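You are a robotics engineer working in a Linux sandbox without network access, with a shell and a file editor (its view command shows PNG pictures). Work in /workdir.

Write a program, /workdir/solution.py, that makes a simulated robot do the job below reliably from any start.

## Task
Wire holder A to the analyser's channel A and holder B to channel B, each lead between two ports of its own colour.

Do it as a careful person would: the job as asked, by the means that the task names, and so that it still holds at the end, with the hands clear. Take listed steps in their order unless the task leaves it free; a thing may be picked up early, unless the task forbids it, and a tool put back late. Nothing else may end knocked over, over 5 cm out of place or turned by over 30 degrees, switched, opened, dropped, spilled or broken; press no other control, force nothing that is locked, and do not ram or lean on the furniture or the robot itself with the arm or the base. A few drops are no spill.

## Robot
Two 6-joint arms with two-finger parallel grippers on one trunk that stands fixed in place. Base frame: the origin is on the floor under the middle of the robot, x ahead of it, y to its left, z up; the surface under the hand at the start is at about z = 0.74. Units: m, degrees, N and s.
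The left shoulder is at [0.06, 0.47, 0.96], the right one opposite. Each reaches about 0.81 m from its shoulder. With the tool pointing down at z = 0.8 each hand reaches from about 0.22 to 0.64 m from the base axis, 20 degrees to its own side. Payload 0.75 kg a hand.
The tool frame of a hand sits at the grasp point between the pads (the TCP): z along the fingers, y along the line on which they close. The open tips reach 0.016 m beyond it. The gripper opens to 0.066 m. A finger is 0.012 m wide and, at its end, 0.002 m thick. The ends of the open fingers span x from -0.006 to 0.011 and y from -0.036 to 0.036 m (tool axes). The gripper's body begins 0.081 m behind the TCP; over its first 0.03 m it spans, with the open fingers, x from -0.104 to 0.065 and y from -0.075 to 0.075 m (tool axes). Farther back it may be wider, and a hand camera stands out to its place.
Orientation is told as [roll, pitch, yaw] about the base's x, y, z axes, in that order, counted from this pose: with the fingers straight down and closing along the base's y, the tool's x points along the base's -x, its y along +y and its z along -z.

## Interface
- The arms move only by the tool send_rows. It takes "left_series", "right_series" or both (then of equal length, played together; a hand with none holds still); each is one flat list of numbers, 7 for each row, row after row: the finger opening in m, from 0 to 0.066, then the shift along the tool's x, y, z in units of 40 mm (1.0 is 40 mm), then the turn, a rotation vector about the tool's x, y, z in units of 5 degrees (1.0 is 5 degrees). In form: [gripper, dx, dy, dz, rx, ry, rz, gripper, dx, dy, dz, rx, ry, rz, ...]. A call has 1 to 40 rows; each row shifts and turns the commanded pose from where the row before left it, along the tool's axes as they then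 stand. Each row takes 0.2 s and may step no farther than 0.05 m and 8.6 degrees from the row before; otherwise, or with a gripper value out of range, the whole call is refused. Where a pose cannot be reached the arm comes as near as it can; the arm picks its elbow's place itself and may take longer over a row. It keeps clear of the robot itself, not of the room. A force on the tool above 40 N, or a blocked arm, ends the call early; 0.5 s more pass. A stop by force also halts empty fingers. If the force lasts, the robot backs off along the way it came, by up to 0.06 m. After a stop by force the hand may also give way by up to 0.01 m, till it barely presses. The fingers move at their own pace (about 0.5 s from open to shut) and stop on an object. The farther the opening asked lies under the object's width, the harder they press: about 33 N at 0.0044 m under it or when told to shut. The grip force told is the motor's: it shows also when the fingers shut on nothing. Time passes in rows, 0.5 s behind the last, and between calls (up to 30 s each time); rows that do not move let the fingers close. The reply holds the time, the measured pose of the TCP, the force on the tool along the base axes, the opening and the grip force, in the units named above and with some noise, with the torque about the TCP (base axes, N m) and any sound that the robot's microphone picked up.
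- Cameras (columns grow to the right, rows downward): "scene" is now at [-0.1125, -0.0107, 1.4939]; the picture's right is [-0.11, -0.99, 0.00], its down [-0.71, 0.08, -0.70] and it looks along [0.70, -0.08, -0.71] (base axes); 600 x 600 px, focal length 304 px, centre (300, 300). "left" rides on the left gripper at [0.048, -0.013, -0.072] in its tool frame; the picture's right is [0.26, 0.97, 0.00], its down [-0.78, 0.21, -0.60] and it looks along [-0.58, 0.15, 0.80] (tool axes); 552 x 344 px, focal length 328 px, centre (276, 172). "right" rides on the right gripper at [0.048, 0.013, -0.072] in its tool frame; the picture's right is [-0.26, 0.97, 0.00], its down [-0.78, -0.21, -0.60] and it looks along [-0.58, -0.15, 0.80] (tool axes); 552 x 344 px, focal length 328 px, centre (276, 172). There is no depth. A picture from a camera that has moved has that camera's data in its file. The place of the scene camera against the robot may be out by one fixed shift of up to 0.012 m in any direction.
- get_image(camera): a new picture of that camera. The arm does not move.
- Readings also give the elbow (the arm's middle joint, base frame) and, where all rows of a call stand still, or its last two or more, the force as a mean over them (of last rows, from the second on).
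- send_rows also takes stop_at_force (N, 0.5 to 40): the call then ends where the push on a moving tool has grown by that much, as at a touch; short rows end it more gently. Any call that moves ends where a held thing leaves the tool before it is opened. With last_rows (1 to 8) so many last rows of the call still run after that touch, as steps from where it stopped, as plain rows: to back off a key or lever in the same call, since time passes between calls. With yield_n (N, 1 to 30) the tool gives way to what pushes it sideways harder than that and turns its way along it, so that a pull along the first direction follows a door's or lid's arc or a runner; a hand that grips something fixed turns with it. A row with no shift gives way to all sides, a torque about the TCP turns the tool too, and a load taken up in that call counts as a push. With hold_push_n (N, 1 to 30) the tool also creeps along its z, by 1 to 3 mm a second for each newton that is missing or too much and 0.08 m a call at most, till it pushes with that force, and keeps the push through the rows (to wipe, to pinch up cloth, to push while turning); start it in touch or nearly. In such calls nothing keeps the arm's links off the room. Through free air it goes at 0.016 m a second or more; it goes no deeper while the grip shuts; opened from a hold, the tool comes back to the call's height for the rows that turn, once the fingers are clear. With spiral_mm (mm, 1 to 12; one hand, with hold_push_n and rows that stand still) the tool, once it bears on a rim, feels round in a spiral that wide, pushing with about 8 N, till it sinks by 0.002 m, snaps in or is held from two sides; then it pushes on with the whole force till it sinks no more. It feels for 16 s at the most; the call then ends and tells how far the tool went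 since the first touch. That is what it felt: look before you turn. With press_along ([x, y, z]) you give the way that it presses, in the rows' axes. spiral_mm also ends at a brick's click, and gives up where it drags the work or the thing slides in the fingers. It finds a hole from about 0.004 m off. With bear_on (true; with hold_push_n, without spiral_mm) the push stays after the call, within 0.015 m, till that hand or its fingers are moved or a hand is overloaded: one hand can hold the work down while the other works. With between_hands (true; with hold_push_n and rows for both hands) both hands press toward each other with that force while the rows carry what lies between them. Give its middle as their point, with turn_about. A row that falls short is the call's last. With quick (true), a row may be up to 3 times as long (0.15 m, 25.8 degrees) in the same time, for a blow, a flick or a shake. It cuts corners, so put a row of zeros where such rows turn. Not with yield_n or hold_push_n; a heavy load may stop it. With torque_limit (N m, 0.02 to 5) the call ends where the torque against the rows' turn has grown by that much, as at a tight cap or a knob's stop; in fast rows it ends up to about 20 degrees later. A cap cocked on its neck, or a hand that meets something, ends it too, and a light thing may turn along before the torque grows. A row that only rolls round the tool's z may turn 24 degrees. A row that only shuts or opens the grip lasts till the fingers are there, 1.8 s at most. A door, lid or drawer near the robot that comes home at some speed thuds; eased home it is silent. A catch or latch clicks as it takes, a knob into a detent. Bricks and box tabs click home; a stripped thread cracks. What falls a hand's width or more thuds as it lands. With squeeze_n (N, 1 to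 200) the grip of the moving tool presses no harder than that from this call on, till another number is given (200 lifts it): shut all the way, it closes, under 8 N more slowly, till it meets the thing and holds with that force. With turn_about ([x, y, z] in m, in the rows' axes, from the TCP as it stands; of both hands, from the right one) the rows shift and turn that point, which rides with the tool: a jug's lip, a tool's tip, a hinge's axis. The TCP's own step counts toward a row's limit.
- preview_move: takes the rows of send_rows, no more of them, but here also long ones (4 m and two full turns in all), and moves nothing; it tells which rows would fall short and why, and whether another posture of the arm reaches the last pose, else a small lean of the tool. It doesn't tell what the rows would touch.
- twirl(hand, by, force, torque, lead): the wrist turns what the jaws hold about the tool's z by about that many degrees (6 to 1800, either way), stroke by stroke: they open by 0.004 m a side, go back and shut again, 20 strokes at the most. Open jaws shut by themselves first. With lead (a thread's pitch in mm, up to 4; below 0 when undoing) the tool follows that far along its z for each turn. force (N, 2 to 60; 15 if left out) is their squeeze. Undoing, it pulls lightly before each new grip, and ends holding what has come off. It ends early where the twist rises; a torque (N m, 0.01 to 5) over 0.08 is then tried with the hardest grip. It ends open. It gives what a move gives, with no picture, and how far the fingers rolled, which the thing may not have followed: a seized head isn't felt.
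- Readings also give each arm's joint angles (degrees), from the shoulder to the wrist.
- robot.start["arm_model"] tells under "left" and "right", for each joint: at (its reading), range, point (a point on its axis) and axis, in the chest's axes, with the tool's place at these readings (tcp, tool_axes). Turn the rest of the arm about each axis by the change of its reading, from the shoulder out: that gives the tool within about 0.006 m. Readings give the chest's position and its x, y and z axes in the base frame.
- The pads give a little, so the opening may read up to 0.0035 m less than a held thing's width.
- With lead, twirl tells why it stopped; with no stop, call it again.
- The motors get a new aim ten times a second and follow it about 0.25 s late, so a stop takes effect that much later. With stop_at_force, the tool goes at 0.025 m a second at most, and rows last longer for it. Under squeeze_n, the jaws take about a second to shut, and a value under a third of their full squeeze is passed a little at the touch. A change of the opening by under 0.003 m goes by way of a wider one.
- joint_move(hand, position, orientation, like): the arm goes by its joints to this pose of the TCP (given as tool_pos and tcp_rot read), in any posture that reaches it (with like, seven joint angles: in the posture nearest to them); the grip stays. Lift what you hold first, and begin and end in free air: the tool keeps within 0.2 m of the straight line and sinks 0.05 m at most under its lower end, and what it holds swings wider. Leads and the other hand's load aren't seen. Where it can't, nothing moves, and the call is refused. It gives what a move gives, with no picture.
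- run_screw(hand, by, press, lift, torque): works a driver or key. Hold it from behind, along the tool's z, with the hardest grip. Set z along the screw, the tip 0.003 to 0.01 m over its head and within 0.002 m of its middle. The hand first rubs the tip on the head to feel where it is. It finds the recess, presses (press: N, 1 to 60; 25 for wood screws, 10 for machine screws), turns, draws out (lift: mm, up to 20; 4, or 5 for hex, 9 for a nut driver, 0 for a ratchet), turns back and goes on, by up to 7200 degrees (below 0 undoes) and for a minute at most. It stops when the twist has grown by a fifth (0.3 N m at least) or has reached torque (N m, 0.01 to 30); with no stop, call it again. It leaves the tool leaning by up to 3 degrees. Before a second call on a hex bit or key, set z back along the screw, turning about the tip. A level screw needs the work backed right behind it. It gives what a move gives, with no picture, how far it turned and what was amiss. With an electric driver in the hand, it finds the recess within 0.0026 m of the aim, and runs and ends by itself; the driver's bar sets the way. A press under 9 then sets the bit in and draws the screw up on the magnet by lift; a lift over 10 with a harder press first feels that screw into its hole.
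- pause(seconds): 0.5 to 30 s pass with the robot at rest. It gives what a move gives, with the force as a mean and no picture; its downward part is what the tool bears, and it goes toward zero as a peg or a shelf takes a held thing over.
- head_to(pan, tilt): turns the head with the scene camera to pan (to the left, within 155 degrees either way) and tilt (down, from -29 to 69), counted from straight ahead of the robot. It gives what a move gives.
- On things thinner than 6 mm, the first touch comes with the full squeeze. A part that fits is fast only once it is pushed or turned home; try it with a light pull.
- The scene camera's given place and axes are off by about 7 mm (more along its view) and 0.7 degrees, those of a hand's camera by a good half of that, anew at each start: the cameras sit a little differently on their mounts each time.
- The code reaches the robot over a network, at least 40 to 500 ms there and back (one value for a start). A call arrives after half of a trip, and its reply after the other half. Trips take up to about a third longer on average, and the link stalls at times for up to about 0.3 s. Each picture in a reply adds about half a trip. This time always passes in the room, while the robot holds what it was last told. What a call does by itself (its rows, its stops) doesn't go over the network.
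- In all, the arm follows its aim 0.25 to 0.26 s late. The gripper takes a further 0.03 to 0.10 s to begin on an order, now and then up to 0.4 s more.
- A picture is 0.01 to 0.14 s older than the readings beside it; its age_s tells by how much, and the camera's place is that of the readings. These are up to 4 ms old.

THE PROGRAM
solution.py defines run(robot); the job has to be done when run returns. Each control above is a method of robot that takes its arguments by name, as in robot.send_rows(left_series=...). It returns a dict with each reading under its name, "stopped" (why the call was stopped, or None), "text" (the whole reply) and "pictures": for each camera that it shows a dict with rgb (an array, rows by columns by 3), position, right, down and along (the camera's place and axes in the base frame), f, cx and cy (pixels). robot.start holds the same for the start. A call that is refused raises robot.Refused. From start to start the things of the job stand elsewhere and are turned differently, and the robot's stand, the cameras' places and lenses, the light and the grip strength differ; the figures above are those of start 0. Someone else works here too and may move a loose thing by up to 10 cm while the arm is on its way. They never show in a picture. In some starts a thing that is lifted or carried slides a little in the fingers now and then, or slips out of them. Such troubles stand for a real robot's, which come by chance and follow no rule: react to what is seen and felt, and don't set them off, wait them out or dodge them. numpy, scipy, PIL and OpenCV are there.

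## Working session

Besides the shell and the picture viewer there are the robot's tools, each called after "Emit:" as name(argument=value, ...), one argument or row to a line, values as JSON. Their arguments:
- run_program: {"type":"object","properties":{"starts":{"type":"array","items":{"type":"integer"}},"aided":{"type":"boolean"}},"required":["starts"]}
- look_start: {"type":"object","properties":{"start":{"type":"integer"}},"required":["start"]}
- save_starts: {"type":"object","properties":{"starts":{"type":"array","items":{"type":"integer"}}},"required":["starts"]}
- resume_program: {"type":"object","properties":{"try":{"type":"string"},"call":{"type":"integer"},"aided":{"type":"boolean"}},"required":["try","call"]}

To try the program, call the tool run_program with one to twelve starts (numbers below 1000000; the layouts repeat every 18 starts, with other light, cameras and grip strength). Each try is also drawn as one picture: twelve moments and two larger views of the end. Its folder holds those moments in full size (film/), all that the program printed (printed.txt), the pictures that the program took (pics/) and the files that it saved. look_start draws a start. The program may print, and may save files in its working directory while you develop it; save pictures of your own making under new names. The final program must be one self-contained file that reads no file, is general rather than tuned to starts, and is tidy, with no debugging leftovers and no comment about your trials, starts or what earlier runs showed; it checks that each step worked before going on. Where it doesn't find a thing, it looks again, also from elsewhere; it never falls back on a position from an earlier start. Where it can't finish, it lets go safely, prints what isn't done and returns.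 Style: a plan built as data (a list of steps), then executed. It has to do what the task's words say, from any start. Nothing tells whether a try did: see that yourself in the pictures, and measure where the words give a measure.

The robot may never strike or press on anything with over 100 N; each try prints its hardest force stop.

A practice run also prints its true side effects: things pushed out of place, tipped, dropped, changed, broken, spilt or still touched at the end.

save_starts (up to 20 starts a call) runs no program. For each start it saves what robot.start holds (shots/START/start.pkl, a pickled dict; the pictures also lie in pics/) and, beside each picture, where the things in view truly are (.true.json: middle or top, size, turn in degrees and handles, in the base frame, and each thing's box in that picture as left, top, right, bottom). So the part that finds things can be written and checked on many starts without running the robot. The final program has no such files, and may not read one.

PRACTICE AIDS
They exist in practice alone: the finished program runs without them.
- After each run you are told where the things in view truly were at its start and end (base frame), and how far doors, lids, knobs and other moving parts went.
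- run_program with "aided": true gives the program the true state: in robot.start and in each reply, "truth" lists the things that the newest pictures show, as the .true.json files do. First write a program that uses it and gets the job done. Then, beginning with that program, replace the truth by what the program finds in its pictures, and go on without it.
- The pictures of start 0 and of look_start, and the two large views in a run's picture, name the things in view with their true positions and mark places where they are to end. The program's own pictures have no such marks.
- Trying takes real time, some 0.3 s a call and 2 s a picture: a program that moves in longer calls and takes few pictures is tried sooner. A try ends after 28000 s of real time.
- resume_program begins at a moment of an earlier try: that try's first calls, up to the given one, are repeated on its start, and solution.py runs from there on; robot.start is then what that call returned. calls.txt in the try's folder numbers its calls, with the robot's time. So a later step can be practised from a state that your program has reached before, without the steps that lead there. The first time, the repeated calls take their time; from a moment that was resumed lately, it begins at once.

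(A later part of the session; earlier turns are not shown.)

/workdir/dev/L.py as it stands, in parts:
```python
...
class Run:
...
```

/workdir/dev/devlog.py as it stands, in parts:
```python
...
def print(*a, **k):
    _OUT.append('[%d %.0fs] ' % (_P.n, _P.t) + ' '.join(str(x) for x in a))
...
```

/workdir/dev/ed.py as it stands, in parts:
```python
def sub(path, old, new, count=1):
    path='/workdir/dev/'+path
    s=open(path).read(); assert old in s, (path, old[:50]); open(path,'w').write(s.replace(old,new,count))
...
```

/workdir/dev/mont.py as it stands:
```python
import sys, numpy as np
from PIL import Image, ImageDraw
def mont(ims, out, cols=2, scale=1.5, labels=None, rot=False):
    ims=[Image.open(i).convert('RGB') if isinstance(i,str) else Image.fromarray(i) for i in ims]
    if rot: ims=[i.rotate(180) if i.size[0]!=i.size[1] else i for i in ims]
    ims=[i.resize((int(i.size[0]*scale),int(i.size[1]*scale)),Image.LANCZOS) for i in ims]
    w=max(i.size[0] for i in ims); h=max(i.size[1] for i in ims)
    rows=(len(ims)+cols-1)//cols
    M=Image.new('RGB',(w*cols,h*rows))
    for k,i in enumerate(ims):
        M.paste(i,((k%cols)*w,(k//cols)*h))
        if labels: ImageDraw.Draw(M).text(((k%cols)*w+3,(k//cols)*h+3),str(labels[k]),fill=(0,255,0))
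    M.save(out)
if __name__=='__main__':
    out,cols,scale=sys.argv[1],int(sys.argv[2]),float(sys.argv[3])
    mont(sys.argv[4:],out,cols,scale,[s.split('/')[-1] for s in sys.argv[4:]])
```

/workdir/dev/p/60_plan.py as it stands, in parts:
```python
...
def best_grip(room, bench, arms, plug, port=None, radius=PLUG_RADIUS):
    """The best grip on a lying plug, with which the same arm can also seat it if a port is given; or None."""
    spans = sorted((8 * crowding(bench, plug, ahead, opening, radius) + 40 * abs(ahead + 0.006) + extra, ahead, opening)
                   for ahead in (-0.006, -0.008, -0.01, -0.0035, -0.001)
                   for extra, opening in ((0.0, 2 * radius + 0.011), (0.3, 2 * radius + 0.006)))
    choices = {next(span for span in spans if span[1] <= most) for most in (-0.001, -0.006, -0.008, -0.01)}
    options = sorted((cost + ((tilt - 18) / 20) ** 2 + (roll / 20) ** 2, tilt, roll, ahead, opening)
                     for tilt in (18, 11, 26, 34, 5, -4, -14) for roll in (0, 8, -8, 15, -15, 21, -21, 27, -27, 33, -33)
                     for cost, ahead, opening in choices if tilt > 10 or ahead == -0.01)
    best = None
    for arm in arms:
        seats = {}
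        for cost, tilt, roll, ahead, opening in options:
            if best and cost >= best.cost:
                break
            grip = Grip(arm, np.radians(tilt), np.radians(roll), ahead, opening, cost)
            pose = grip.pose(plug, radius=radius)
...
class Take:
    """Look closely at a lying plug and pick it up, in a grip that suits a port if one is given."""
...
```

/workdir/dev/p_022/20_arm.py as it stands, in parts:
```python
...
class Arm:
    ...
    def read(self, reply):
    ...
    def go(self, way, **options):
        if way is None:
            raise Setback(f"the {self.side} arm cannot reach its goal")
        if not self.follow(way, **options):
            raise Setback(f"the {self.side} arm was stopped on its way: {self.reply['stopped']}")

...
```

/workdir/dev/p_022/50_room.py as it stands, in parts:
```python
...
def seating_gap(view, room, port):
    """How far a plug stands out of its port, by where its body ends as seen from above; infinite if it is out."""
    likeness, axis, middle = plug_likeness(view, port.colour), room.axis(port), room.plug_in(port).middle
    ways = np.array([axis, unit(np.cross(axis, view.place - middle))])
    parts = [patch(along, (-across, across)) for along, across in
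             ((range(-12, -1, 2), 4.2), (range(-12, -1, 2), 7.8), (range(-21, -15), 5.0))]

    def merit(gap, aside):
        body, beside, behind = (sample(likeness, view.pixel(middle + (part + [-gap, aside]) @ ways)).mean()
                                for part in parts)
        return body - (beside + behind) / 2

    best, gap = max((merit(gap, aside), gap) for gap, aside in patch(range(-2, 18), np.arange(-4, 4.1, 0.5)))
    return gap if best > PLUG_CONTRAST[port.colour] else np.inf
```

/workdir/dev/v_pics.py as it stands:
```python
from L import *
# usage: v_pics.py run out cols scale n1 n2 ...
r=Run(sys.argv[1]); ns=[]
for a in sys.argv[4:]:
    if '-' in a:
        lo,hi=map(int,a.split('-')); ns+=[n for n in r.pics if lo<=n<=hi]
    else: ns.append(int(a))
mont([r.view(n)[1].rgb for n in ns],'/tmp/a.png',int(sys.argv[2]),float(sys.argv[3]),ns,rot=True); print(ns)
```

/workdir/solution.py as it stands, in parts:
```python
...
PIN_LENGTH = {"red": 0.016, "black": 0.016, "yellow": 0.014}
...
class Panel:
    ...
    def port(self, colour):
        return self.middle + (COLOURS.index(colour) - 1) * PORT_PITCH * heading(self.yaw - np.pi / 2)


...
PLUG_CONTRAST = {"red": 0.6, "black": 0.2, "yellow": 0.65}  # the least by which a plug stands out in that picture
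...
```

Emit:
run_program(
  starts=[504,512,513,514,516,520,521,510,530,531,532,522],
)

```text
start 504: the program ran to its end; ended at 968 s after 719 calls; force stops 0; side effects: none; picture: runs/023_start504/film.png
truly, at the start (base frame, m): red lead middle [0.338, 0.229, 0.743]; red plug middle [0.363, 0.393, 0.746], turned 29.0 degrees; red plug middle [0.323, 0.062, 0.746], turned 166.0 degrees; black lead middle [0.331, 0.06, 0.743]; black plug middle [0.354, 0.226, 0.746], turned 154.0 degrees; black plug middle [0.297, -0.103, 0.746], turned 166.0 degrees; yellow lead middle [0.416, 0.162, 0.743]; yellow plug middle [0.403, 0.328, 0.746], turned 169.0 degrees; yellow plug middle [0.43, -0.003, 0.746], turned 146.0 degrees; red lead middle [0.44, -0.247, 0.743]; red plug middle [0.414, -0.082, 0.746], turned 131.0 degrees; red plug middle [0.468, -0.412, 0.746], turned 32.0 degrees; black lead middle [0.468, -0.38, 0.743]; black plug middle [0.437, -0.213, 0.746], turned 21.0 degrees; yellow lead middle [0.328, -0.338, 0.743]; yellow plug middle [0.333, -0.173, 0.746], turned 163.0 degrees
truly, at the end (base frame, m): red lead middle [0.422, 0.131, 0.775]; red plug middle [0.499, 0.23, 0.785], turned -95.0 degrees; black lead middle [0.427, 0.088, 0.773]; black plug middle [0.498, 0.19, 0.785], turned 92.0 degrees; yellow lead middle [0.425, 0.054, 0.77]; yellow plug middle [0.498, 0.15, 0.785], turned 91.0 degrees; red lead middle [0.426, -0.244, 0.768]; black lead middle [0.423, -0.29, 0.769]; black plug middle [0.498, -0.39, 0.785], turned 88.0 degrees; yellow lead middle [0.424, -0.326, 0.775]; yellow plug middle [0.498, -0.43, 0.785], turned -89.0 degrees; sealed battery carton middle [0.44, 0.582, 0.8], turned 0.0 degrees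; sealed battery carton middle [0.44, 0.638, 0.8], turned 0.0 degrees; carton comb middle [0.44, 0.61, 0.755], turned -90.0 degrees; yellow shelf tray right inner wall middle [0.44, 0.73, 0.741], turned to -0.0 degrees (shut 90.0, open 0.0); yellow shelf tray right front ear middle [0.36, 0.791, 0.741], turned to 0.0 degrees (shut 90.0, open 0.0)
truly, parts that move: yellow shelf tray right inner wall turns from 90 (shut) to 0 (open) degrees: -0 at the start, -0 to -0 on the way, -0 at the end; yellow shelf tray right front ear turns from 90 (shut) to 0 (open) degrees: 0 at the start, 0 to 0 on the way, 0 at the end
[719 968s] Both holders are wired.

start 512: the program ran to its end; ended at 1278 s after 844 calls; force stops 0; side effects: none; picture: runs/023_start512/film.png
truly, at the start (base frame, m): red lead middle [0.325, 0.252, 0.743]; red plug middle [0.315, 0.419, 0.746], turned 119.0 degrees; red plug middle [0.335, 0.085, 0.746], turned 163.0 degrees; black lead middle [0.414, 0.191, 0.743]; black plug middle [0.4, 0.357, 0.746], turned 144.0 degrees; black plug middle [0.428, 0.024, 0.746], turned 177.0 degrees; yellow lead middle [0.436, 0.252, 0.744]; yellow plug middle [0.485, 0.409, 0.746], turned 161.0 degrees; yellow plug middle [0.382, 0.096, 0.746], turned -23.0 degrees; red lead middle [0.29, -0.184, 0.743]; red plug middle [0.286, -0.018, 0.746], turned 119.0 degrees; red plug middle [0.295, -0.351, 0.746], turned 160.0 degrees; black lead middle [0.367, -0.227, 0.743]; black plug middle [0.372, -0.06, 0.746], turned 130.0 degrees; black plug middle [0.361, -0.394, 0.746], turned 167.0 degrees; yellow lead middle [0.314, -0.393, 0.743]
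truly, at the end (base frame, m): red lead middle [0.375, 0.183, 0.774]; red plug middle [0.448, 0.28, 0.785], turned 97.0 degrees; red plug middle [0.449, 0.075, 0.785], turned -90.0 degrees; black lead middle [0.376, 0.142, 0.768]; black plug middle [0.449, 0.24, 0.785], turned 91.0 degrees; black plug middle [0.449, 0.035, 0.785], turned 90.0 degrees; yellow lead middle [0.374, 0.1, 0.77]; yellow plug middle [0.448, -0.005, 0.785], turned 65.0 degrees; red lead middle [0.373, -0.194, 0.773]; red plug middle [0.448, -0.095, 0.785], turned -87.0 degrees; black lead middle [0.375, -0.234, 0.77]; black plug middle [0.449, -0.135, 0.785], turned 90.0 degrees; yellow lead middle [0.384, -0.264, 0.776]; yellow plug middle [0.447, -0.175, 0.785], turned 100.0 degrees; sealed battery carton middle [0.39, 0.632, 0.8], turned 0.0 degrees; sealed battery carton middle [0.39, 0.688, 0.8], turned 0.0 degrees
[844 1278s] Both holders are wired.

start 513: the program ran to its end; ended at 1213 s after 805 calls; force stops 0; side effects: none; picture: runs/023_start513/film.png
truly, at the start (base frame, m): red lead middle [0.28, 0.122, 0.743]; red plug middle [0.272, 0.289, 0.746], turned 118.0 degrees; red plug middle [0.288, -0.045, 0.746], turned 162.0 degrees; black lead middle [0.419, 0.206, 0.743]; black plug middle [0.468, 0.366, 0.746], turned 112.0 degrees; black plug middle [0.37, 0.047, 0.746], turned 161.0 degrees; yellow lead middle [0.493, 0.175, 0.743]; yellow plug middle [0.519, 0.339, 0.746], turned 155.0 degrees; yellow plug middle [0.467, 0.011, 0.746], turned 132.0 degrees; red lead middle [0.399, -0.223, 0.743]; red plug middle [0.419, -0.057, 0.746], turned 109.0 degrees; red plug middle [0.38, -0.389, 0.746], turned 153.0 degrees; black lead middle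 [0.467, -0.3, 0.743]; black plug middle [0.484, -0.134, 0.746], turned 124.0 degrees; black plug middle [0.45, -0.466, 0.746], turned 172.0 degrees; yellow lead middle [0.292, -0.31, 0.743]
truly, at the end (base frame, m): red lead middle [0.423, 0.131, 0.773]; red plug middle [0.498, 0.23, 0.785], turned -88.0 degrees; red plug middle [0.499, 0.025, 0.785], turned 77.0 degrees; black lead middle [0.427, 0.094, 0.771]; black plug middle [0.499, -0.015, 0.785], turned 81.0 degrees; yellow lead middle [0.428, 0.056, 0.769]; yellow plug middle [0.498, 0.15, 0.785], turned 91.0 degrees; yellow plug middle [0.498, -0.055, 0.785], turned -91.0 degrees; red lead middle [0.424, -0.244, 0.775]; red plug middle [0.499, -0.145, 0.785], turned -88.0 degrees; red plug middle [0.498, -0.35, 0.785], turned 76.0 degrees; black lead middle [0.428, -0.29, 0.769]; black plug middle [0.498, -0.185, 0.785], turned -90.0 degrees; black plug middle [0.499, -0.39, 0.785], turned 89.0 degrees; yellow lead middle [0.424, -0.324, 0.773]; yellow plug middle [0.498, -0.225, 0.785], turned -90.0 degrees
[805 1212s] Both holders are wired.

start 514: the program ran to its end; ended at 1091 s after 837 calls; force stops 0; side effects: none; picture: runs/023_start514/film.png
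truly, at the start (base frame, m): red lead middle [0.359, 0.12, 0.743]; red plug middle [0.299, 0.276, 0.746], turned 29.0 degrees; red plug middle [0.426, -0.034, 0.746], turned -163.0 degrees; black lead middle [0.247, -0.014, 0.743]; black plug middle [0.222, 0.151, 0.746], turned 138.0 degrees; black plug middle [0.273, -0.179, 0.746], turned -173.0 degrees; yellow lead middle [0.394, -0.014, 0.743]; yellow plug middle [0.404, 0.144, 0.746], turned -22.0 degrees; yellow plug middle [0.4, -0.176, 0.746], turned 178.0 degrees; red lead middle [0.373, -0.488, 0.744]; red plug middle [0.41, -0.325, 0.746], turned -11.0 degrees; red plug middle [0.342, -0.652, 0.746], turned 167.0 degrees; black lead middle [0.398, -0.325, 0.743]; black plug middle [0.432, -0.161, 0.746], turned 57.0 degrees; black plug middle [0.387, -0.492, 0.746], turned 168.0 degrees; yellow lead middle [0.282, -0.433, 0.743]
truly, at the end (base frame, m): red lead middle [0.374, 0.033, 0.772]; red plug middle [0.448, 0.13, 0.785], turned -90.0 degrees; black lead middle [0.373, -0.009, 0.774]; black plug middle [0.449, 0.09, 0.785], turned -90.0 degrees; yellow lead middle [0.373, -0.049, 0.776]; yellow plug middle [0.448, 0.05, 0.785], turned -92.0 degrees; red lead middle [0.38, -0.345, 0.771]; red plug middle [0.449, -0.245, 0.785], turned 108.0 degrees; red plug middle [0.448, -0.45, 0.785], turned 90.0 degrees; black lead middle [0.377, -0.388, 0.766]; black plug middle [0.449, -0.49, 0.785], turned 91.0 degrees; yellow lead middle [0.373, -0.424, 0.775]; yellow plug middle [0.448, -0.53, 0.785], turned -90.0 degrees; sealed battery carton middle [0.39, 0.482, 0.8], turned 0.0 degrees; sealed battery carton middle [0.39, 0.538, 0.8], turned 0.0 degrees; carton comb middle [0.39, 0.51, 0.755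], turned -90.0 degrees
[837 1091s] Both holders are wired.

start 516: the program ran to its end; ended at 931 s after 721 calls; force stops 0; side effects: none; picture: runs/023_start516/film.png
truly, at the start (base frame, m): red lead middle [0.265, 0.182, 0.743]; red plug middle [0.267, 0.348, 0.746], turned 115.0 degrees; red plug middle [0.264, 0.014, 0.746], turned 159.0 degrees; black lead middle [0.332, 0.2, 0.743]; black plug middle [0.329, 0.367, 0.746], turned 130.0 degrees; black plug middle [0.335, 0.033, 0.746], turned 179.0 degrees; yellow lead middle [0.41, 0.198, 0.743]; yellow plug middle [0.427, 0.363, 0.746], turned 159.0 degrees; yellow plug middle [0.393, 0.033, 0.746], turned 136.0 degrees; red lead middle [0.32, -0.336, 0.743]; red plug middle [0.329, -0.169, 0.746], turned 114.0 degrees; red plug middle [0.311, -0.503, 0.746], turned 156.0 degrees; black lead middle [0.365, -0.224, 0.743]; black plug middle [0.383, -0.058, 0.746], turned 124.0 degrees; black plug middle [0.346, -0.39, 0.746], turned 162.0 degrees; yellow lead middle [0.228, -0.198, 0.743]
truly, at the end (base frame, m): red lead middle [0.374, 0.182, 0.771]; red plug middle [0.449, 0.28, 0.785], turned -90.0 degrees; red plug middle [0.448, 0.075, 0.785], turned -89.0 degrees; black lead middle [0.375, 0.143, 0.775]; black plug middle [0.449, 0.24, 0.785], turned -91.0 degrees; yellow lead middle [0.377, 0.107, 0.773]; yellow plug middle [0.447, 0.2, 0.785], turned -93.0 degrees; red lead middle [0.374, -0.195, 0.773]; black lead middle [0.376, -0.239, 0.771]; yellow lead middle [0.373, -0.274, 0.777]; sealed battery carton middle [0.39, 0.632, 0.8], turned 0.0 degrees; sealed battery carton middle [0.39, 0.688, 0.8], turned 0.0 degrees; carton comb middle [0.39, 0.66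, 0.755], turned -90.0 degrees
[721 931s] Both holders are wired.

start 520: the program ran to its end; ended at 915 s after 705 calls; force stops 0; side effects: none; picture: runs/023_start520/film.png
truly, at the start (base frame, m): red lead middle [0.392, 0.167, 0.743]; red plug middle [0.402, 0.334, 0.746], turned 112.0 degrees; red plug middle [0.382, 0.0, 0.746], turned 156.0 degrees; black lead middle [0.475, 0.02, 0.743]; black plug middle [0.433, 0.181, 0.746], turned 88.0 degrees; black plug middle [0.517, -0.142, 0.746], turned -167.0 degrees; yellow lead middle [0.467, 0.076, 0.744]; yellow plug middle [0.489, 0.24, 0.746], turned -7.0 degrees; yellow plug middle [0.453, -0.09, 0.746], turned 177.0 degrees; red lead middle [0.384, -0.282, 0.743]; red plug middle [0.386, -0.115, 0.746], turned 115.0 degrees; red plug middle [0.382, -0.449, 0.746], turned 159.0 degrees; black lead middle [0.505, -0.389, 0.743]; black plug middle [0.503, -0.222, 0.746], turned 130.0 degrees; black plug middle [0.507, -0.556, 0.746], turned 179.0 degrees; yellow lead middle [0.342, -0.436, 0.743]
truly, at the end (base frame, m): red lead middle [0.474, 0.081, 0.771]; red plug middle [0.549, 0.18, 0.785], turned 95.0 degrees; red plug middle [0.549, -0.025, 0.785], turned 90.0 degrees; black lead middle [0.476, 0.038, 0.769]; black plug middle [0.549, 0.14, 0.785], turned -90.0 degrees; black plug middle [0.548, -0.065, 0.785], turned -90.0 degrees; yellow lead middle [0.477, 0.007, 0.774]; yellow plug middle [0.547, 0.1, 0.785], turned -91.0 degrees; yellow plug middle [0.548, -0.105, 0.785], turned -90.0 degrees; red lead middle [0.473, -0.295, 0.775]; red plug middle [0.549, -0.195, 0.785], turned -80.0 degrees; red plug middle [0.549, -0.4, 0.785], turned -48.0 degrees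; black lead middle [0.496, -0.342, 0.767]; black plug middle [0.549, -0.44, 0.785], turned -87.0 degrees; yellow lead middle [0.473, -0.375, 0.772]; yellow plug middle [0.547, -0.275, 0.785], turned -83.0 degrees
[705 915s] Both holders are wired.

start 521: the program ran to its end; ended at 1557 s after 911 calls; force stops 0; side effects: none; picture: runs/023_start521/film.png
truly, at the start (base frame, m): red lead middle [0.272, 0.133, 0.743]; red plug middle [0.277, 0.3, 0.746], turned 114.0 degrees; red plug middle [0.267, -0.034, 0.746], turned 158.0 degrees; black lead middle [0.375, 0.204, 0.743]; black plug middle [0.327, 0.364, 0.746], turned 159.0 degrees; black plug middle [0.424, 0.044, 0.746], turned -164.0 degrees; yellow lead middle [0.408, 0.122, 0.744]; yellow plug middle [0.416, 0.288, 0.746], turned 123.0 degrees; yellow plug middle [0.431, -0.044, 0.746], turned 178.0 degrees; red lead middle [0.406, -0.382, 0.743]; red plug middle [0.425, -0.216, 0.746], turned 109.0 degrees; red plug middle [0.387, -0.548, 0.746], turned 153.0 degrees; black lead middle [0.346, -0.295, 0.743]; black plug middle [0.364, -0.129, 0.746], turned 123.0 degrees; black plug middle [0.328, -0.461, 0.746], turned 172.0 degrees; yellow lead middle [0.274, -0.299, 0.743]
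truly, at the end (base frame, m): red lead middle [0.374, 0.18, 0.773]; red plug middle [0.449, 0.28, 0.785], turned -176.0 degrees; red plug middle [0.449, 0.075, 0.785], turned 88.0 degrees; black lead middle [0.375, 0.143, 0.773]; black plug middle [0.449, 0.24, 0.785], turned -89.0 degrees; yellow lead middle [0.371, 0.1, 0.773]; yellow plug middle [0.447, 0.2, 0.785], turned -91.0 degrees; red lead middle [0.384, -0.194, 0.781]; black lead middle [0.389, -0.241, 0.766]; yellow lead middle [0.38, -0.275, 0.764]; sealed battery carton middle [0.39, 0.632, 0.8], turned 0.0 degrees; sealed battery carton middle [0.39, 0.688, 0.8], turned 0.0 degrees; carton comb middle [0.39, 0.66, 0.755], turned -90.0 degrees
[911 1557s] Both holders are wired.

start 510: the program ran to its end; ended at 956 s after 753 calls; force stops 0; side effects: none; picture: runs/023_start510/film.png
truly, at the start (base frame, m): red lead middle [0.303, 0.102, 0.743]; red plug middle [0.321, 0.268, 0.746], turned 109.0 degrees; red plug middle [0.284, -0.064, 0.746], turned 153.0 degrees; black lead middle [0.375, 0.173, 0.743]; black plug middle [0.354, 0.339, 0.746], turned 136.0 degrees; black plug middle [0.395, 0.008, 0.746], turned -175.0 degrees; yellow lead middle [0.457, 0.102, 0.743]; yellow plug middle [0.486, 0.265, 0.746], turned 155.0 degrees; yellow plug middle [0.428, -0.062, 0.746], turned 131.0 degrees; red lead middle [0.468, -0.367, 0.746]; red plug middle [0.456, -0.2, 0.746], turned -176.0 degrees; red plug middle [0.481, -0.533, 0.746], turned 5.0 degrees; black lead middle [0.44, -0.297, 0.743]; black plug middle [0.412, -0.133, 0.746], turned 173.0 degrees; black plug middle [0.468, -0.462, 0.746], turned 18.0 degrees; yellow lead middle [0.331, -0.292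, 0.743]
truly, at the end (base frame, m): red lead middle [0.422, 0.13, 0.775]; red plug middle [0.499, 0.23, 0.785], turned -94.0 degrees; red plug middle [0.498, 0.025, 0.785], turned 91.0 degrees; black lead middle [0.428, 0.093, 0.763]; black plug middle [0.499, 0.19, 0.785], turned -90.0 degrees; black plug middle [0.498, -0.015, 0.785], turned -94.0 degrees; yellow lead middle [0.426, 0.054, 0.772]; yellow plug middle [0.498, 0.15, 0.785], turned 91.0 degrees; yellow plug middle [0.498, -0.055, 0.785], turned -92.0 degrees; red lead middle [0.426, -0.244, 0.77]; red plug middle [0.499, -0.145, 0.785], turned 89.0 degrees; red plug middle [0.498, -0.35, 0.785], turned 90.0 degrees; black lead middle [0.425, -0.284, 0.773]; black plug middle [0.499, -0.185, 0.785], turned -91.0 degrees; black plug middle [0.499, -0.39, 0.785], turned -87.0 degrees; yellow lead middle [0.422, -0.324, 0.775]
[753 956s] Both holders are wired.

start 530: the program ran to its end; ended at 1330 s after 877 calls; force stops 0; side effects: none; picture: runs/023_start530/film.png
truly, at the start (base frame, m): red lead middle [0.325, 0.252, 0.743]; red plug middle [0.315, 0.419, 0.746], turned 119.0 degrees; red plug middle [0.335, 0.085, 0.746], turned 163.0 degrees; black lead middle [0.414, 0.191, 0.743]; black plug middle [0.4, 0.357, 0.746], turned 144.0 degrees; black plug middle [0.428, 0.024, 0.746], turned 177.0 degrees; yellow lead middle [0.436, 0.252, 0.744]; yellow plug middle [0.485, 0.409, 0.746], turned 161.0 degrees; yellow plug middle [0.382, 0.096, 0.746], turned -23.0 degrees; red lead middle [0.29, -0.184, 0.743]; red plug middle [0.286, -0.018, 0.746], turned 119.0 degrees; red plug middle [0.295, -0.351, 0.746], turned 160.0 degrees; black lead middle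 [0.367, -0.227, 0.743]; black plug middle [0.372, -0.06, 0.746], turned 130.0 degrees; black plug middle [0.361, -0.394, 0.746], turned 167.0 degrees; yellow lead middle [0.314, -0.393, 0.743]
truly, at the end (base frame, m): red lead middle [0.373, 0.182, 0.777]; red plug middle [0.448, 0.28, 0.785], turned 90.0 degrees; red plug middle [0.449, 0.075, 0.785], turned -89.0 degrees; black lead middle [0.377, 0.144, 0.771]; black plug middle [0.449, 0.24, 0.785], turned 92.0 degrees; black plug middle [0.449, 0.035, 0.785], turned 90.0 degrees; yellow lead middle [0.39, 0.094, 0.767]; yellow plug middle [0.448, 0.2, 0.785], turned 93.0 degrees; yellow plug middle [0.448, -0.005, 0.785], turned 90.0 degrees; red lead middle [0.406, -0.188, 0.78]; red plug middle [0.449, -0.095, 0.785], turned -87.0 degrees; red plug middle [0.448, -0.3, 0.785], turned -92.0 degrees; black lead middle [0.375, -0.233, 0.77]; black plug middle [0.449, -0.135, 0.785], turned 14.0 degrees; black plug middle [0.448, -0.34, 0.785], turned 92.0 degrees; yellow lead middle [0.386, -0.265, 0.774]
[876 1330s] Both holders are wired.

start 531: the program ran to its end; ended at 1142 s after 845 calls; force stops 0; side effects: none; picture: runs/023_start531/film.png
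truly, at the start (base frame, m): red lead middle [0.28, 0.122, 0.743]; red plug middle [0.272, 0.289, 0.746], turned 118.0 degrees; red plug middle [0.288, -0.045, 0.746], turned 162.0 degrees; black lead middle [0.419, 0.206, 0.743]; black plug middle [0.468, 0.366, 0.746], turned 112.0 degrees; black plug middle [0.37, 0.047, 0.746], turned 161.0 degrees; yellow lead middle [0.493, 0.175, 0.743]; yellow plug middle [0.519, 0.339, 0.746], turned 155.0 degrees; yellow plug middle [0.467, 0.011, 0.746], turned 132.0 degrees; red lead middle [0.399, -0.223, 0.743]; red plug middle [0.419, -0.057, 0.746], turned 109.0 degrees; red plug middle [0.38, -0.389, 0.746], turned 153.0 degrees; black lead middle [0.467, -0.3, 0.743]; black plug middle [0.484, -0.134, 0.746], turned 124.0 degrees; black plug middle [0.45, -0.466, 0.746], turned 172.0 degrees; yellow lead middle [0.292, -0.31, 0.743]
truly, at the end (base frame, m): red lead middle [0.423, 0.131, 0.773]; red plug middle [0.499, 0.23, 0.785], turned 87.0 degrees; red plug middle [0.499, 0.025, 0.785], turned 88.0 degrees; black lead middle [0.427, 0.094, 0.771]; black plug middle [0.499, 0.19, 0.785], turned -90.0 degrees; black plug middle [0.499, -0.015, 0.785], turned -84.0 degrees; yellow lead middle [0.427, 0.056, 0.769]; yellow plug middle [0.497, 0.15, 0.785], turned 91.0 degrees; yellow plug middle [0.497, -0.055, 0.785], turned -92.0 degrees; red lead middle [0.425, -0.244, 0.773]; red plug middle [0.498, -0.145, 0.785], turned -83.0 degrees; red plug middle [0.499, -0.35, 0.785], turned 82.0 degrees; black lead middle [0.429, -0.29, 0.77]; black plug middle [0.499, -0.185, 0.785], turned 93.0 degrees; black plug middle [0.498, -0.39, 0.785], turned 89.0 degrees; yellow lead middle [0.423, -0.325, 0.774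]
[845 1142s] Both holders are wired.

start 532: the program ran to its end; ended at 1003 s after 720 calls; force stops 0; side effects: none; picture: runs/023_start532/film.png
truly, at the start (base frame, m): red lead middle [0.359, 0.12, 0.743]; red plug middle [0.299, 0.276, 0.746], turned 29.0 degrees; red plug middle [0.426, -0.034, 0.746], turned -163.0 degrees; black lead middle [0.247, -0.014, 0.743]; black plug middle [0.222, 0.151, 0.746], turned 138.0 degrees; black plug middle [0.273, -0.179, 0.746], turned -173.0 degrees; yellow lead middle [0.394, -0.014, 0.743]; yellow plug middle [0.404, 0.144, 0.746], turned -22.0 degrees; yellow plug middle [0.4, -0.176, 0.746], turned 178.0 degrees; red lead middle [0.373, -0.488, 0.744]; red plug middle [0.409, -0.326, 0.746], turned -11.0 degrees; red plug middle [0.341, -0.653, 0.746], turned 167.0 degrees; black lead middle [0.398, -0.325, 0.743]; black plug middle [0.431, -0.161, 0.746], turned 57.0 degrees; black plug middle [0.386, -0.492, 0.746], turned 168.0 degrees; yellow lead middle [0.282, -0.433, 0.743]
truly, at the end (base frame, m): red lead middle [0.375, 0.032, 0.771]; red plug middle [0.448, 0.13, 0.785], turned 90.0 degrees; red plug middle [0.448, -0.075, 0.785], turned -90.0 degrees; black lead middle [0.374, -0.01, 0.773]; black plug middle [0.449, 0.09, 0.785], turned -89.0 degrees; black plug middle [0.449, -0.115, 0.785], turned -87.0 degrees; yellow lead middle [0.374, -0.049, 0.775]; yellow plug middle [0.448, 0.05, 0.785], turned -102.0 degrees; yellow plug middle [0.448, -0.155, 0.785], turned -85.0 degrees; red lead middle [0.379, -0.346, 0.771]; red plug middle [0.449, -0.245, 0.785], turned -95.0 degrees; red plug middle [0.449, -0.45, 0.785], turned 90.0 degrees; black lead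 middle [0.376, -0.388, 0.765]; black plug middle [0.448, -0.285, 0.785], turned 92.0 degrees; black plug middle [0.448, -0.49, 0.785], turned -97.0 degrees; yellow lead middle [0.373, -0.425, 0.775]
[720 1003s] Both holders are wired.

start 522: the program ran to its end; ended at 916 s after 710 calls; force stops 0; side effects: none; picture: runs/023_start522/film.png
truly, at the start (base frame, m): red lead middle [0.338, 0.229, 0.743]; red plug middle [0.363, 0.393, 0.746], turned 29.0 degrees; red plug middle [0.323, 0.062, 0.746], turned 166.0 degrees; black lead middle [0.331, 0.06, 0.743]; black plug middle [0.354, 0.226, 0.746], turned 154.0 degrees; black plug middle [0.297, -0.103, 0.746], turned 166.0 degrees; yellow lead middle [0.416, 0.162, 0.743]; yellow plug middle [0.403, 0.328, 0.746], turned 169.0 degrees; yellow plug middle [0.43, -0.003, 0.746], turned 146.0 degrees; red lead middle [0.44, -0.247, 0.743]; red plug middle [0.414, -0.082, 0.746], turned 131.0 degrees; red plug middle [0.468, -0.412, 0.746], turned 32.0 degrees; black lead middle [0.468, -0.38, 0.743]; black plug middle [0.437, -0.213, 0.746], turned 21.0 degrees; yellow lead middle [0.328, -0.338, 0.743]; yellow plug middle [0.333, -0.173, 0.746], turned 163.0 degrees
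truly, at the end (base frame, m): red lead middle [0.422, 0.131, 0.775]; red plug middle [0.497, 0.23, 0.785], turned -91.0 degrees; black lead middle [0.426, 0.087, 0.771]; black plug middle [0.498, 0.19, 0.785], turned 92.0 degrees; yellow lead middle [0.425, 0.054, 0.774]; yellow plug middle [0.497, 0.15, 0.785], turned 91.0 degrees; red lead middle [0.425, -0.245, 0.77]; black lead middle [0.423, -0.291, 0.771]; black plug middle [0.499, -0.39, 0.785], turned 88.0 degrees; yellow lead middle [0.424, -0.327, 0.775]; yellow plug middle [0.497, -0.43, 0.785], turned -88.0 degrees; sealed battery carton middle [0.44, 0.582, 0.8], turned 0.0 degrees; sealed battery carton middle [0.44, 0.638, 0.8], turned 0.0 degrees; carton comb middle [0.44, 0.61, 0.755], turned -90.0 degrees; yellow shelf tray right inner wall middle [0.44, 0.73, 0.741], turned to -0.0 degrees (shut 90.0, open 0.0); yellow shelf tray right front ear middle [0.36, 0.791, 0.741], turned to 0.0 degrees (shut 90.0, open 0.0)
truly, parts that move: yellow shelf tray right inner wall turns from 90 (shut) to 0 (open) degrees: -0 at the start, -0 to -0 on the way, -0 at the end; yellow shelf tray right front ear turns from 90 (shut) to 0 (open) degrees: 0 at the start, 0 to 0 on the way, 0 at the end
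[710 916s] Both holders are wired.
```

```bash
cd /workdir/dev; python3 summ.py $(cd ../runs; ls -d 023_*) 2>&1 | grep -v "^    [0-3] \[" | sed 's/Both holders are wired. //' | cut -c1-130
```

```text
== 023_start504 [719 968s] | share min 0.64 max along 2.8 across 2.5 pitch 3.2 | pinch err [2.4 3.7 2.6]
== 023_start510 [753 956s] | share min 0.69 max along 2.4 across 1.9 pitch 1.2 | pinch err [1.9 2.4 1.4]
   [247 322s] Planning anew: the yellow plug is not where it was.
== 023_start512 [844 1278s] | share min 0.60 max along 2.9 across 4.2 pitch 14.5 | pinch err [3.3 2.8 1.1]
   [382 589s] Planning anew: the right arm was stopped on its way: None.
== 023_start513 [805 1212s] | share min 0.62 max along 2.6 across 2.8 pitch 2.6 | pinch err [2.6 1.4 2.9]
   [210 334s]   Drag(black [ 0.447 -0.289] -> [ 0.359 -0.322] r)
== 023_start514 [837 1091s] | share min 0.24 max along 7.0 across 7.9 pitch 12.4 | pinch err [3.6 2.6 1.3]
   [464 622s]    pushed False snap depth 17.2 [0.7 1.6] roll 0 F [-1. -0.  6.]
   [469 627s] Planning anew: the black plug is not seen to sit in the fingers.
   [475 636s]   DrawOut(2black)
   [487 655s] Planning anew: the black port of channel B cannot be reached with this grip.
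   call 464 stopped in row 1 (right hand): the held thing left the tool; the commanded pose is now the 
== 023_start516 [721 931s] | share min 0.50 max along 1.7 across 2.1 pitch 3.4 | pinch err [2.5 2.5 2.2]
== 023_start520 [705 915s] | share min 0.76 max along 2.8 across 2.5 pitch 2.2 | pinch err [3.1 2.8 1.5]
== 023_start521 [911 1557s] | share min 0.00 max along 1.5 across 2.3 pitch 2.4 | pinch err [3.1 2.2 1.4]
   [462 809s]   Drag(black [0.405 0.104] -> [0.303 0.153] l)
   [724 1241s]    pushed False snap depth 21.0 [5.8 5.6] roll -10 F [-3.  5.  1.]
   [729 1248s] Planning anew: the yellow plug is not seen to sit in the fingers.
   call 725 stopped in row 1 (left hand): the held thing left the tool; the commanded pose is now the  
== 023_start522 [710 916s] | share min 0.62 max along 2.2 across 2.2 pitch 4.6 | pinch err [2.5 1.9 2.6]
== 023_start530 [876 1330s] | share min 0.64 max along 7.0 across 4.3 pitch 15.0 | pinch err [2.8 2.  1.7]
   [373 575s] Planning anew: the right arm was stopped on its way: None.
   [429 660s]    pushed False snap depth 20.5 [ 1.1 -0.9] roll 0 F [-26.  -4.   2.]
   [663 1003s] Planning anew: the yellow plug is not where it was.
== 023_start531 [845 1142s] | share min 0.26 max along 12.3 across 2.4 pitch 3.0 | pinch err [3.3 1.9 2.7]
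   [227 333s] Planning anew: the right arm was stopped on its way: stopped in row 17 (right hand): the held thing left the tool; t
   [233 342s]   DrawOut(2black)
   [243 357s] Planning anew: the black plug is not seen to sit in the fingers.
   [608 838s]    pushed False enter depth 0.5 [-1.5 -2.4] roll -20 F [-21.   6.   1.]
   call 227 stopped in row 17 (right hand): the held thing left the tool; the commanded pose is now th : thud
stopped in row 17 (right hand): t
== 023_start532 [720 1003s] | share min 0.76 max along 3.0 across 2.3 pitch 1.7 | pinch err [2.3 1.9 2.2]
```

```bash
cd /workdir/dev; f(){ awk -F'[][ ]' -v a=$2 -v b=$3 '$2>=a && $2<=b' /workdir/runs/023_start$1/out.txt | grep -v PLAN | cut -c1-125; }; f 531 208 245; echo; f 514 436 490; echo; f 512 378 382; python3 - <<'E'
from L import *
r=Run('023_start512'); print(r.log[382][2]['text'][-330:][:200]); print([l for l in r.log[382][2]['text'].split('\n') if 'reach' in l]); print(r.log[382][2]['right_joint angles'])
E
rm -f /tmp/a.png; python3 v_pics.py 023_start531 4 0.6 212-243; cp /tmp/a.png /tmp/a1.png; python3 v_pics.py 023_start514 4 0.6 432-487;  python3 -c "
from PIL import Image; import numpy as np
ims=[np.array(Image.open(f)) for f in ('/tmp/a1.png','/tmp/a.png')]
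w=max(i.shape[1] for i in ims)
Image.fromarray(np.vstack([np.pad(i,((0,0),(0,w-i.shape[1]),(0,0))) for i in ims])).save('/tmp/a.png')"
```

```text
[210 302s]   Take(black [ 0.486 -0.137] yaw86 s0.66 r t11 r-27 a-10 c6.0)
[224 327s]    pinched [ 0.4857 -0.1355  0.746 ] w0.0094 t11 r-33 err [ 0.5  0.9 -0. ]
[225 328s]   Seat(2black)
[227 333s] Planning anew: the right arm was stopped on its way: stopped in row 17 (right hand): the held thing left the tool;
[233 342s]    gaps 2 [None, 17, None]
[233 342s]   DrawOut(2black)
[243 357s]    fit black 0.26 along 12.3 across 0.0 side 0.5 pitch -0.2
[243 357s] Planning anew: the black plug is not seen to sit in the fingers.

[444 601s]    pinched [ 0.4046 -0.2258  0.746 ] w0.0102 t11 r-33 err [1.6 1.9 1.1]
[445 602s]   Seat(2black)
[448 608s]    fit black 0.71 along 0.4 across -0.8 side 0.2 pitch -0.4
[464 622s]    pushed False snap depth 17.2 [0.7 1.6] roll 0 F [-1. -0.  6.]
[469 627s]    fit black 0.24 along 7.0 across 5.7 side -1.9 pitch 0.2
[469 627s] Planning anew: the black plug is not seen to sit in the fingers.
[475 636s]    gaps 2 [None, 2, None]
[475 636s]   DrawOut(2black)
[485 650s]    fit black 0.60 along -4.6 across 7.9 side 0.5 pitch -12.4
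[487 655s]   Seat(2black)
[487 655s] Planning anew: the black port of channel B cannot be reached with this grip.
[487 655s]   LayDown(2black)

[378 576s]   Take(yellow [ 0.284 -0.553] yaw-134 s1.12 r t11 r0 a-6 c0.3)
[382 589s] Planning anew: the right arm was stopped on its way: None.
nd out of reach, approached as far as the arm can: row 28 (row 28: the arm would meet the robot's body; short by 0.003 m and 2.0 degrees)
right joints allow a turn about the tool's z of: [40.0, 0.0]
c
["right hand out of reach, approached as far as the arm can: row 28 (row 28: the arm would meet the robot's body; short by 0.003 m and 2.0 degrees)"]
[-30.3, -49.2, 0.0, 159.6, 18.6, 58.6, 77.6]
[215, 233, 243]
[435, 448, 469, 475, 485]
```

View /tmp/a.png

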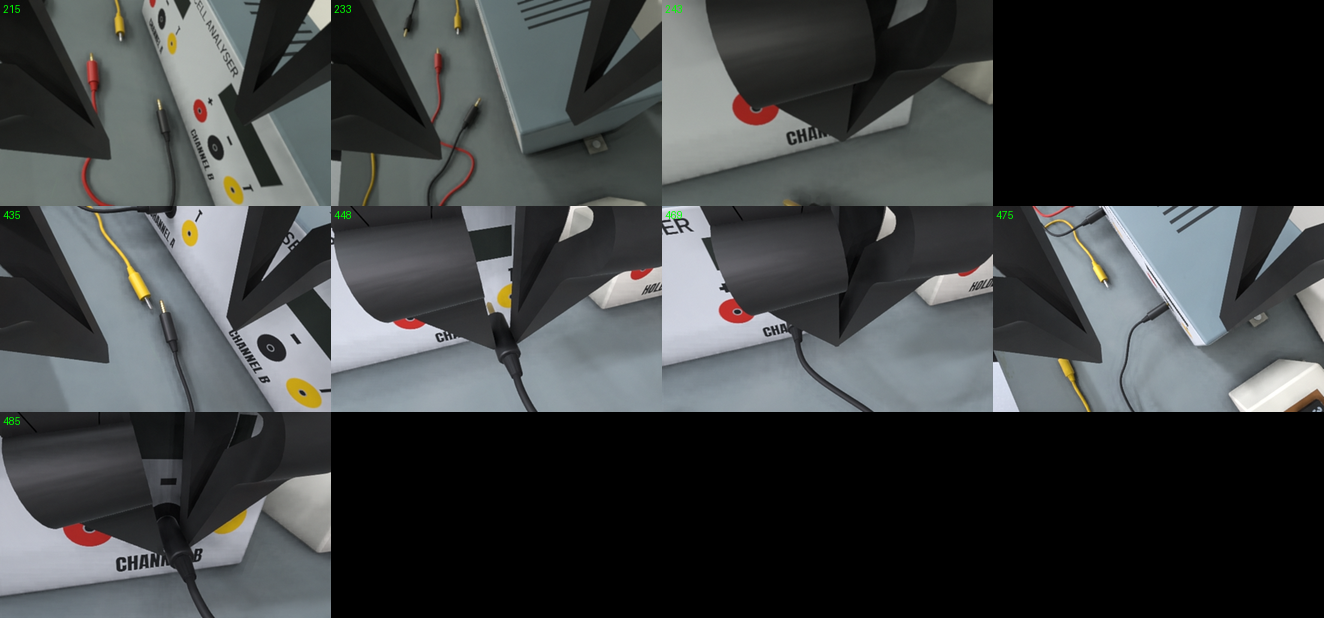

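```bash
cd /workdir/dev; python3 - <<'E'
import glob,re,collections
T=collections.defaultdict(list)
for p in sorted(glob.glob('/workdir/runs/01[6-9]*/out.txt')+glob.glob('/workdir/runs/02*/out.txt')):
    L=open(p).read().split('\n')
    for i,l in enumerate(L):
        m=re.search(r'pinched.* w(\S+) t(\S+) r(\S+) err',l)
        if not m or float(m.group(1))<0.007: continue
        kind=L[i+1].split(']')[1].strip()[:4]; bad=False
        for x in L[i+2:]:
            if 'anew' in x or 'False' in x: bad=True
            if 'PLAN' in x or 'Take(' in x or 'gaps' in x: break
        T[abs(int(m.group(3))),kind].append((float(m.group(1)),bad,p[14:26]))
for k in sorted(T):
    v=T[k]; print(k,len(v),'bad',sum(b for _,b,_ in v),'w %.1f'%(1000*sum(w for w,_,_ in v)/len(v)),[(round(w*1000,1),int(b)) for w,b,_ in v] if k[0]>=27 else '')
al=[x for v in T.values() for x in v]
for lo,hi in((0,.0098),(.0098,.0101),(.0101,.0104),(.0104,1)): s=[b for w,b,_ in al if lo<=w<hi]; print(lo,len(s),sum(s))
E
```

```text
(0, 'LayD') 60 bad 0 w 10.7 
(0, 'Seat') 512 bad 14 w 10.6 
(8, 'LayD') 43 bad 0 w 10.7 
(8, 'Seat') 257 bad 3 w 10.6 
(15, 'LayD') 18 bad 0 w 10.5 
(15, 'Seat') 64 bad 2 w 10.6 
(21, 'LayD') 4 bad 0 w 10.8 
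(21, 'Seat') 42 bad 2 w 10.5 
(27, 'LayD') 2 bad 0 w 10.5 [(10.9, 0), (10.1, 0)]
(27, 'Seat') 17 bad 0 w 10.5 [(10.5, 0), (10.3, 0), (10.6, 0), (10.5, 0), (10.5, 0), (10.6, 0), (10.6, 0), (10.5, 0), (10.3, 0), (10.7, 0), (10.1, 0), (10.4, 0), (10.5, 0), (10.7, 0), (10.3, 0), (10.3, 0), (10.7, 0)]
(33, 'LayD') 1 bad 0 w 10.1 [(10.1, 0)]
(33, 'Seat') 11 bad 7 w 10.1 [(9.9, 1), (10.5, 0), (10.5, 1), (9.9, 1), (10.1, 0), (10.0, 1), (10.1, 0), (10.2, 1), (10.0, 1), (9.4, 1), (10.3, 0)]
0 1 1
0.0098 4 4
0.0101 99 5
0.0104 927 18
```

```bash
cd /workdir/dev; python3 - <<'E'
from ed import *
sub('p/60_plan.py','''    options = sorted((cost + ((tilt - 18) / 20) ** 2 + (roll / 20) ** 2, tilt, roll, ahead, opening)
                     for tilt in (18, 11, 26, 34, 5, -4, -14) for roll in (0, 8, -8, 15, -15, 21, -21, 27, -27, 33, -33)
''','''    rolls = (0, 8, -8, 15, -15, 21, -21, 27, -27) + (() if port else (33, -33))  # the last are too shallow to push with
    options = sorted((cost + ((tilt - 18) / 20) ** 2 + (roll / 20) ** 2, tilt, roll, ahead, opening)
                     for tilt in (18, 11, 26, 34, 5, -4, -14) for roll in rolls
''')
sub('p/50_room.py','''    return gap if best > PLUG_CONTRAST[port.colour] else np.inf''','''    return gap if best > PLUG_CONTRAST[port.colour] and gap < PIN_LENGTH[port.colour] else np.inf''')
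sub('p/20_arm.py','''was stopped on its way: {self.reply['stopped']}")''','''was stopped on its way: {self.reply['stopped'] or 'out of reach'}")''')
E
awk 'length>120' p/*.py; timeout 500 python3 t_cmp.py '023_start51[34]' '023_start53[12]' '023_start521'; ./build.sh final; cd ..; wc -l solution.py; grep -n -i "truth\|open(\|pickle\|debug\|trial\|start [0-9]\|TODO" solution.py; python3 - <<'E'
import ast,collections,re
src=open('/workdir/solution.py').read(); t=ast.parse(src)
names=[n.name for n in ast.walk(t) if isinstance(n,(ast.FunctionDef,ast.ClassDef))]+[x.id for n in t.body if isinstance(n,ast.Assign) for tg in n.targets for x in ast.walk(tg) if isinstance(x,ast.Name)]+[a.asname or a.name for n in t.body if isinstance(n,(ast.Import,ast.ImportFrom)) for a in n.names]
print('used once:',[n for n in names if len(re.findall(r'\b'+n+r'\b',src))<2])
E
```

```text
55
514@430 T b 0.40,-0.23 S => T(l y 0.30,0.09 t18 r0 c0.0) S0 T(r y 0.40,-0.18 t18 r15 c2.3) S1
521@412 T b 0.33,0.36 S => T(l y 0.43,-0.04 t11 r33 c2.8) L
521@500 T b 0.33,0.10 S => T(l b 0.33,0.10 t11 r0 c0.1) L
521@554 T r 0.27,-0.03 S => T(l y 0.30,0.21 t18 r0 c0.0) S0
532@499 T b 0.40,-0.23 S => T(r b 0.40,-0.22 t5 r-21 c2.4) L
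1836 solution.py
used once: ['__str__']
```

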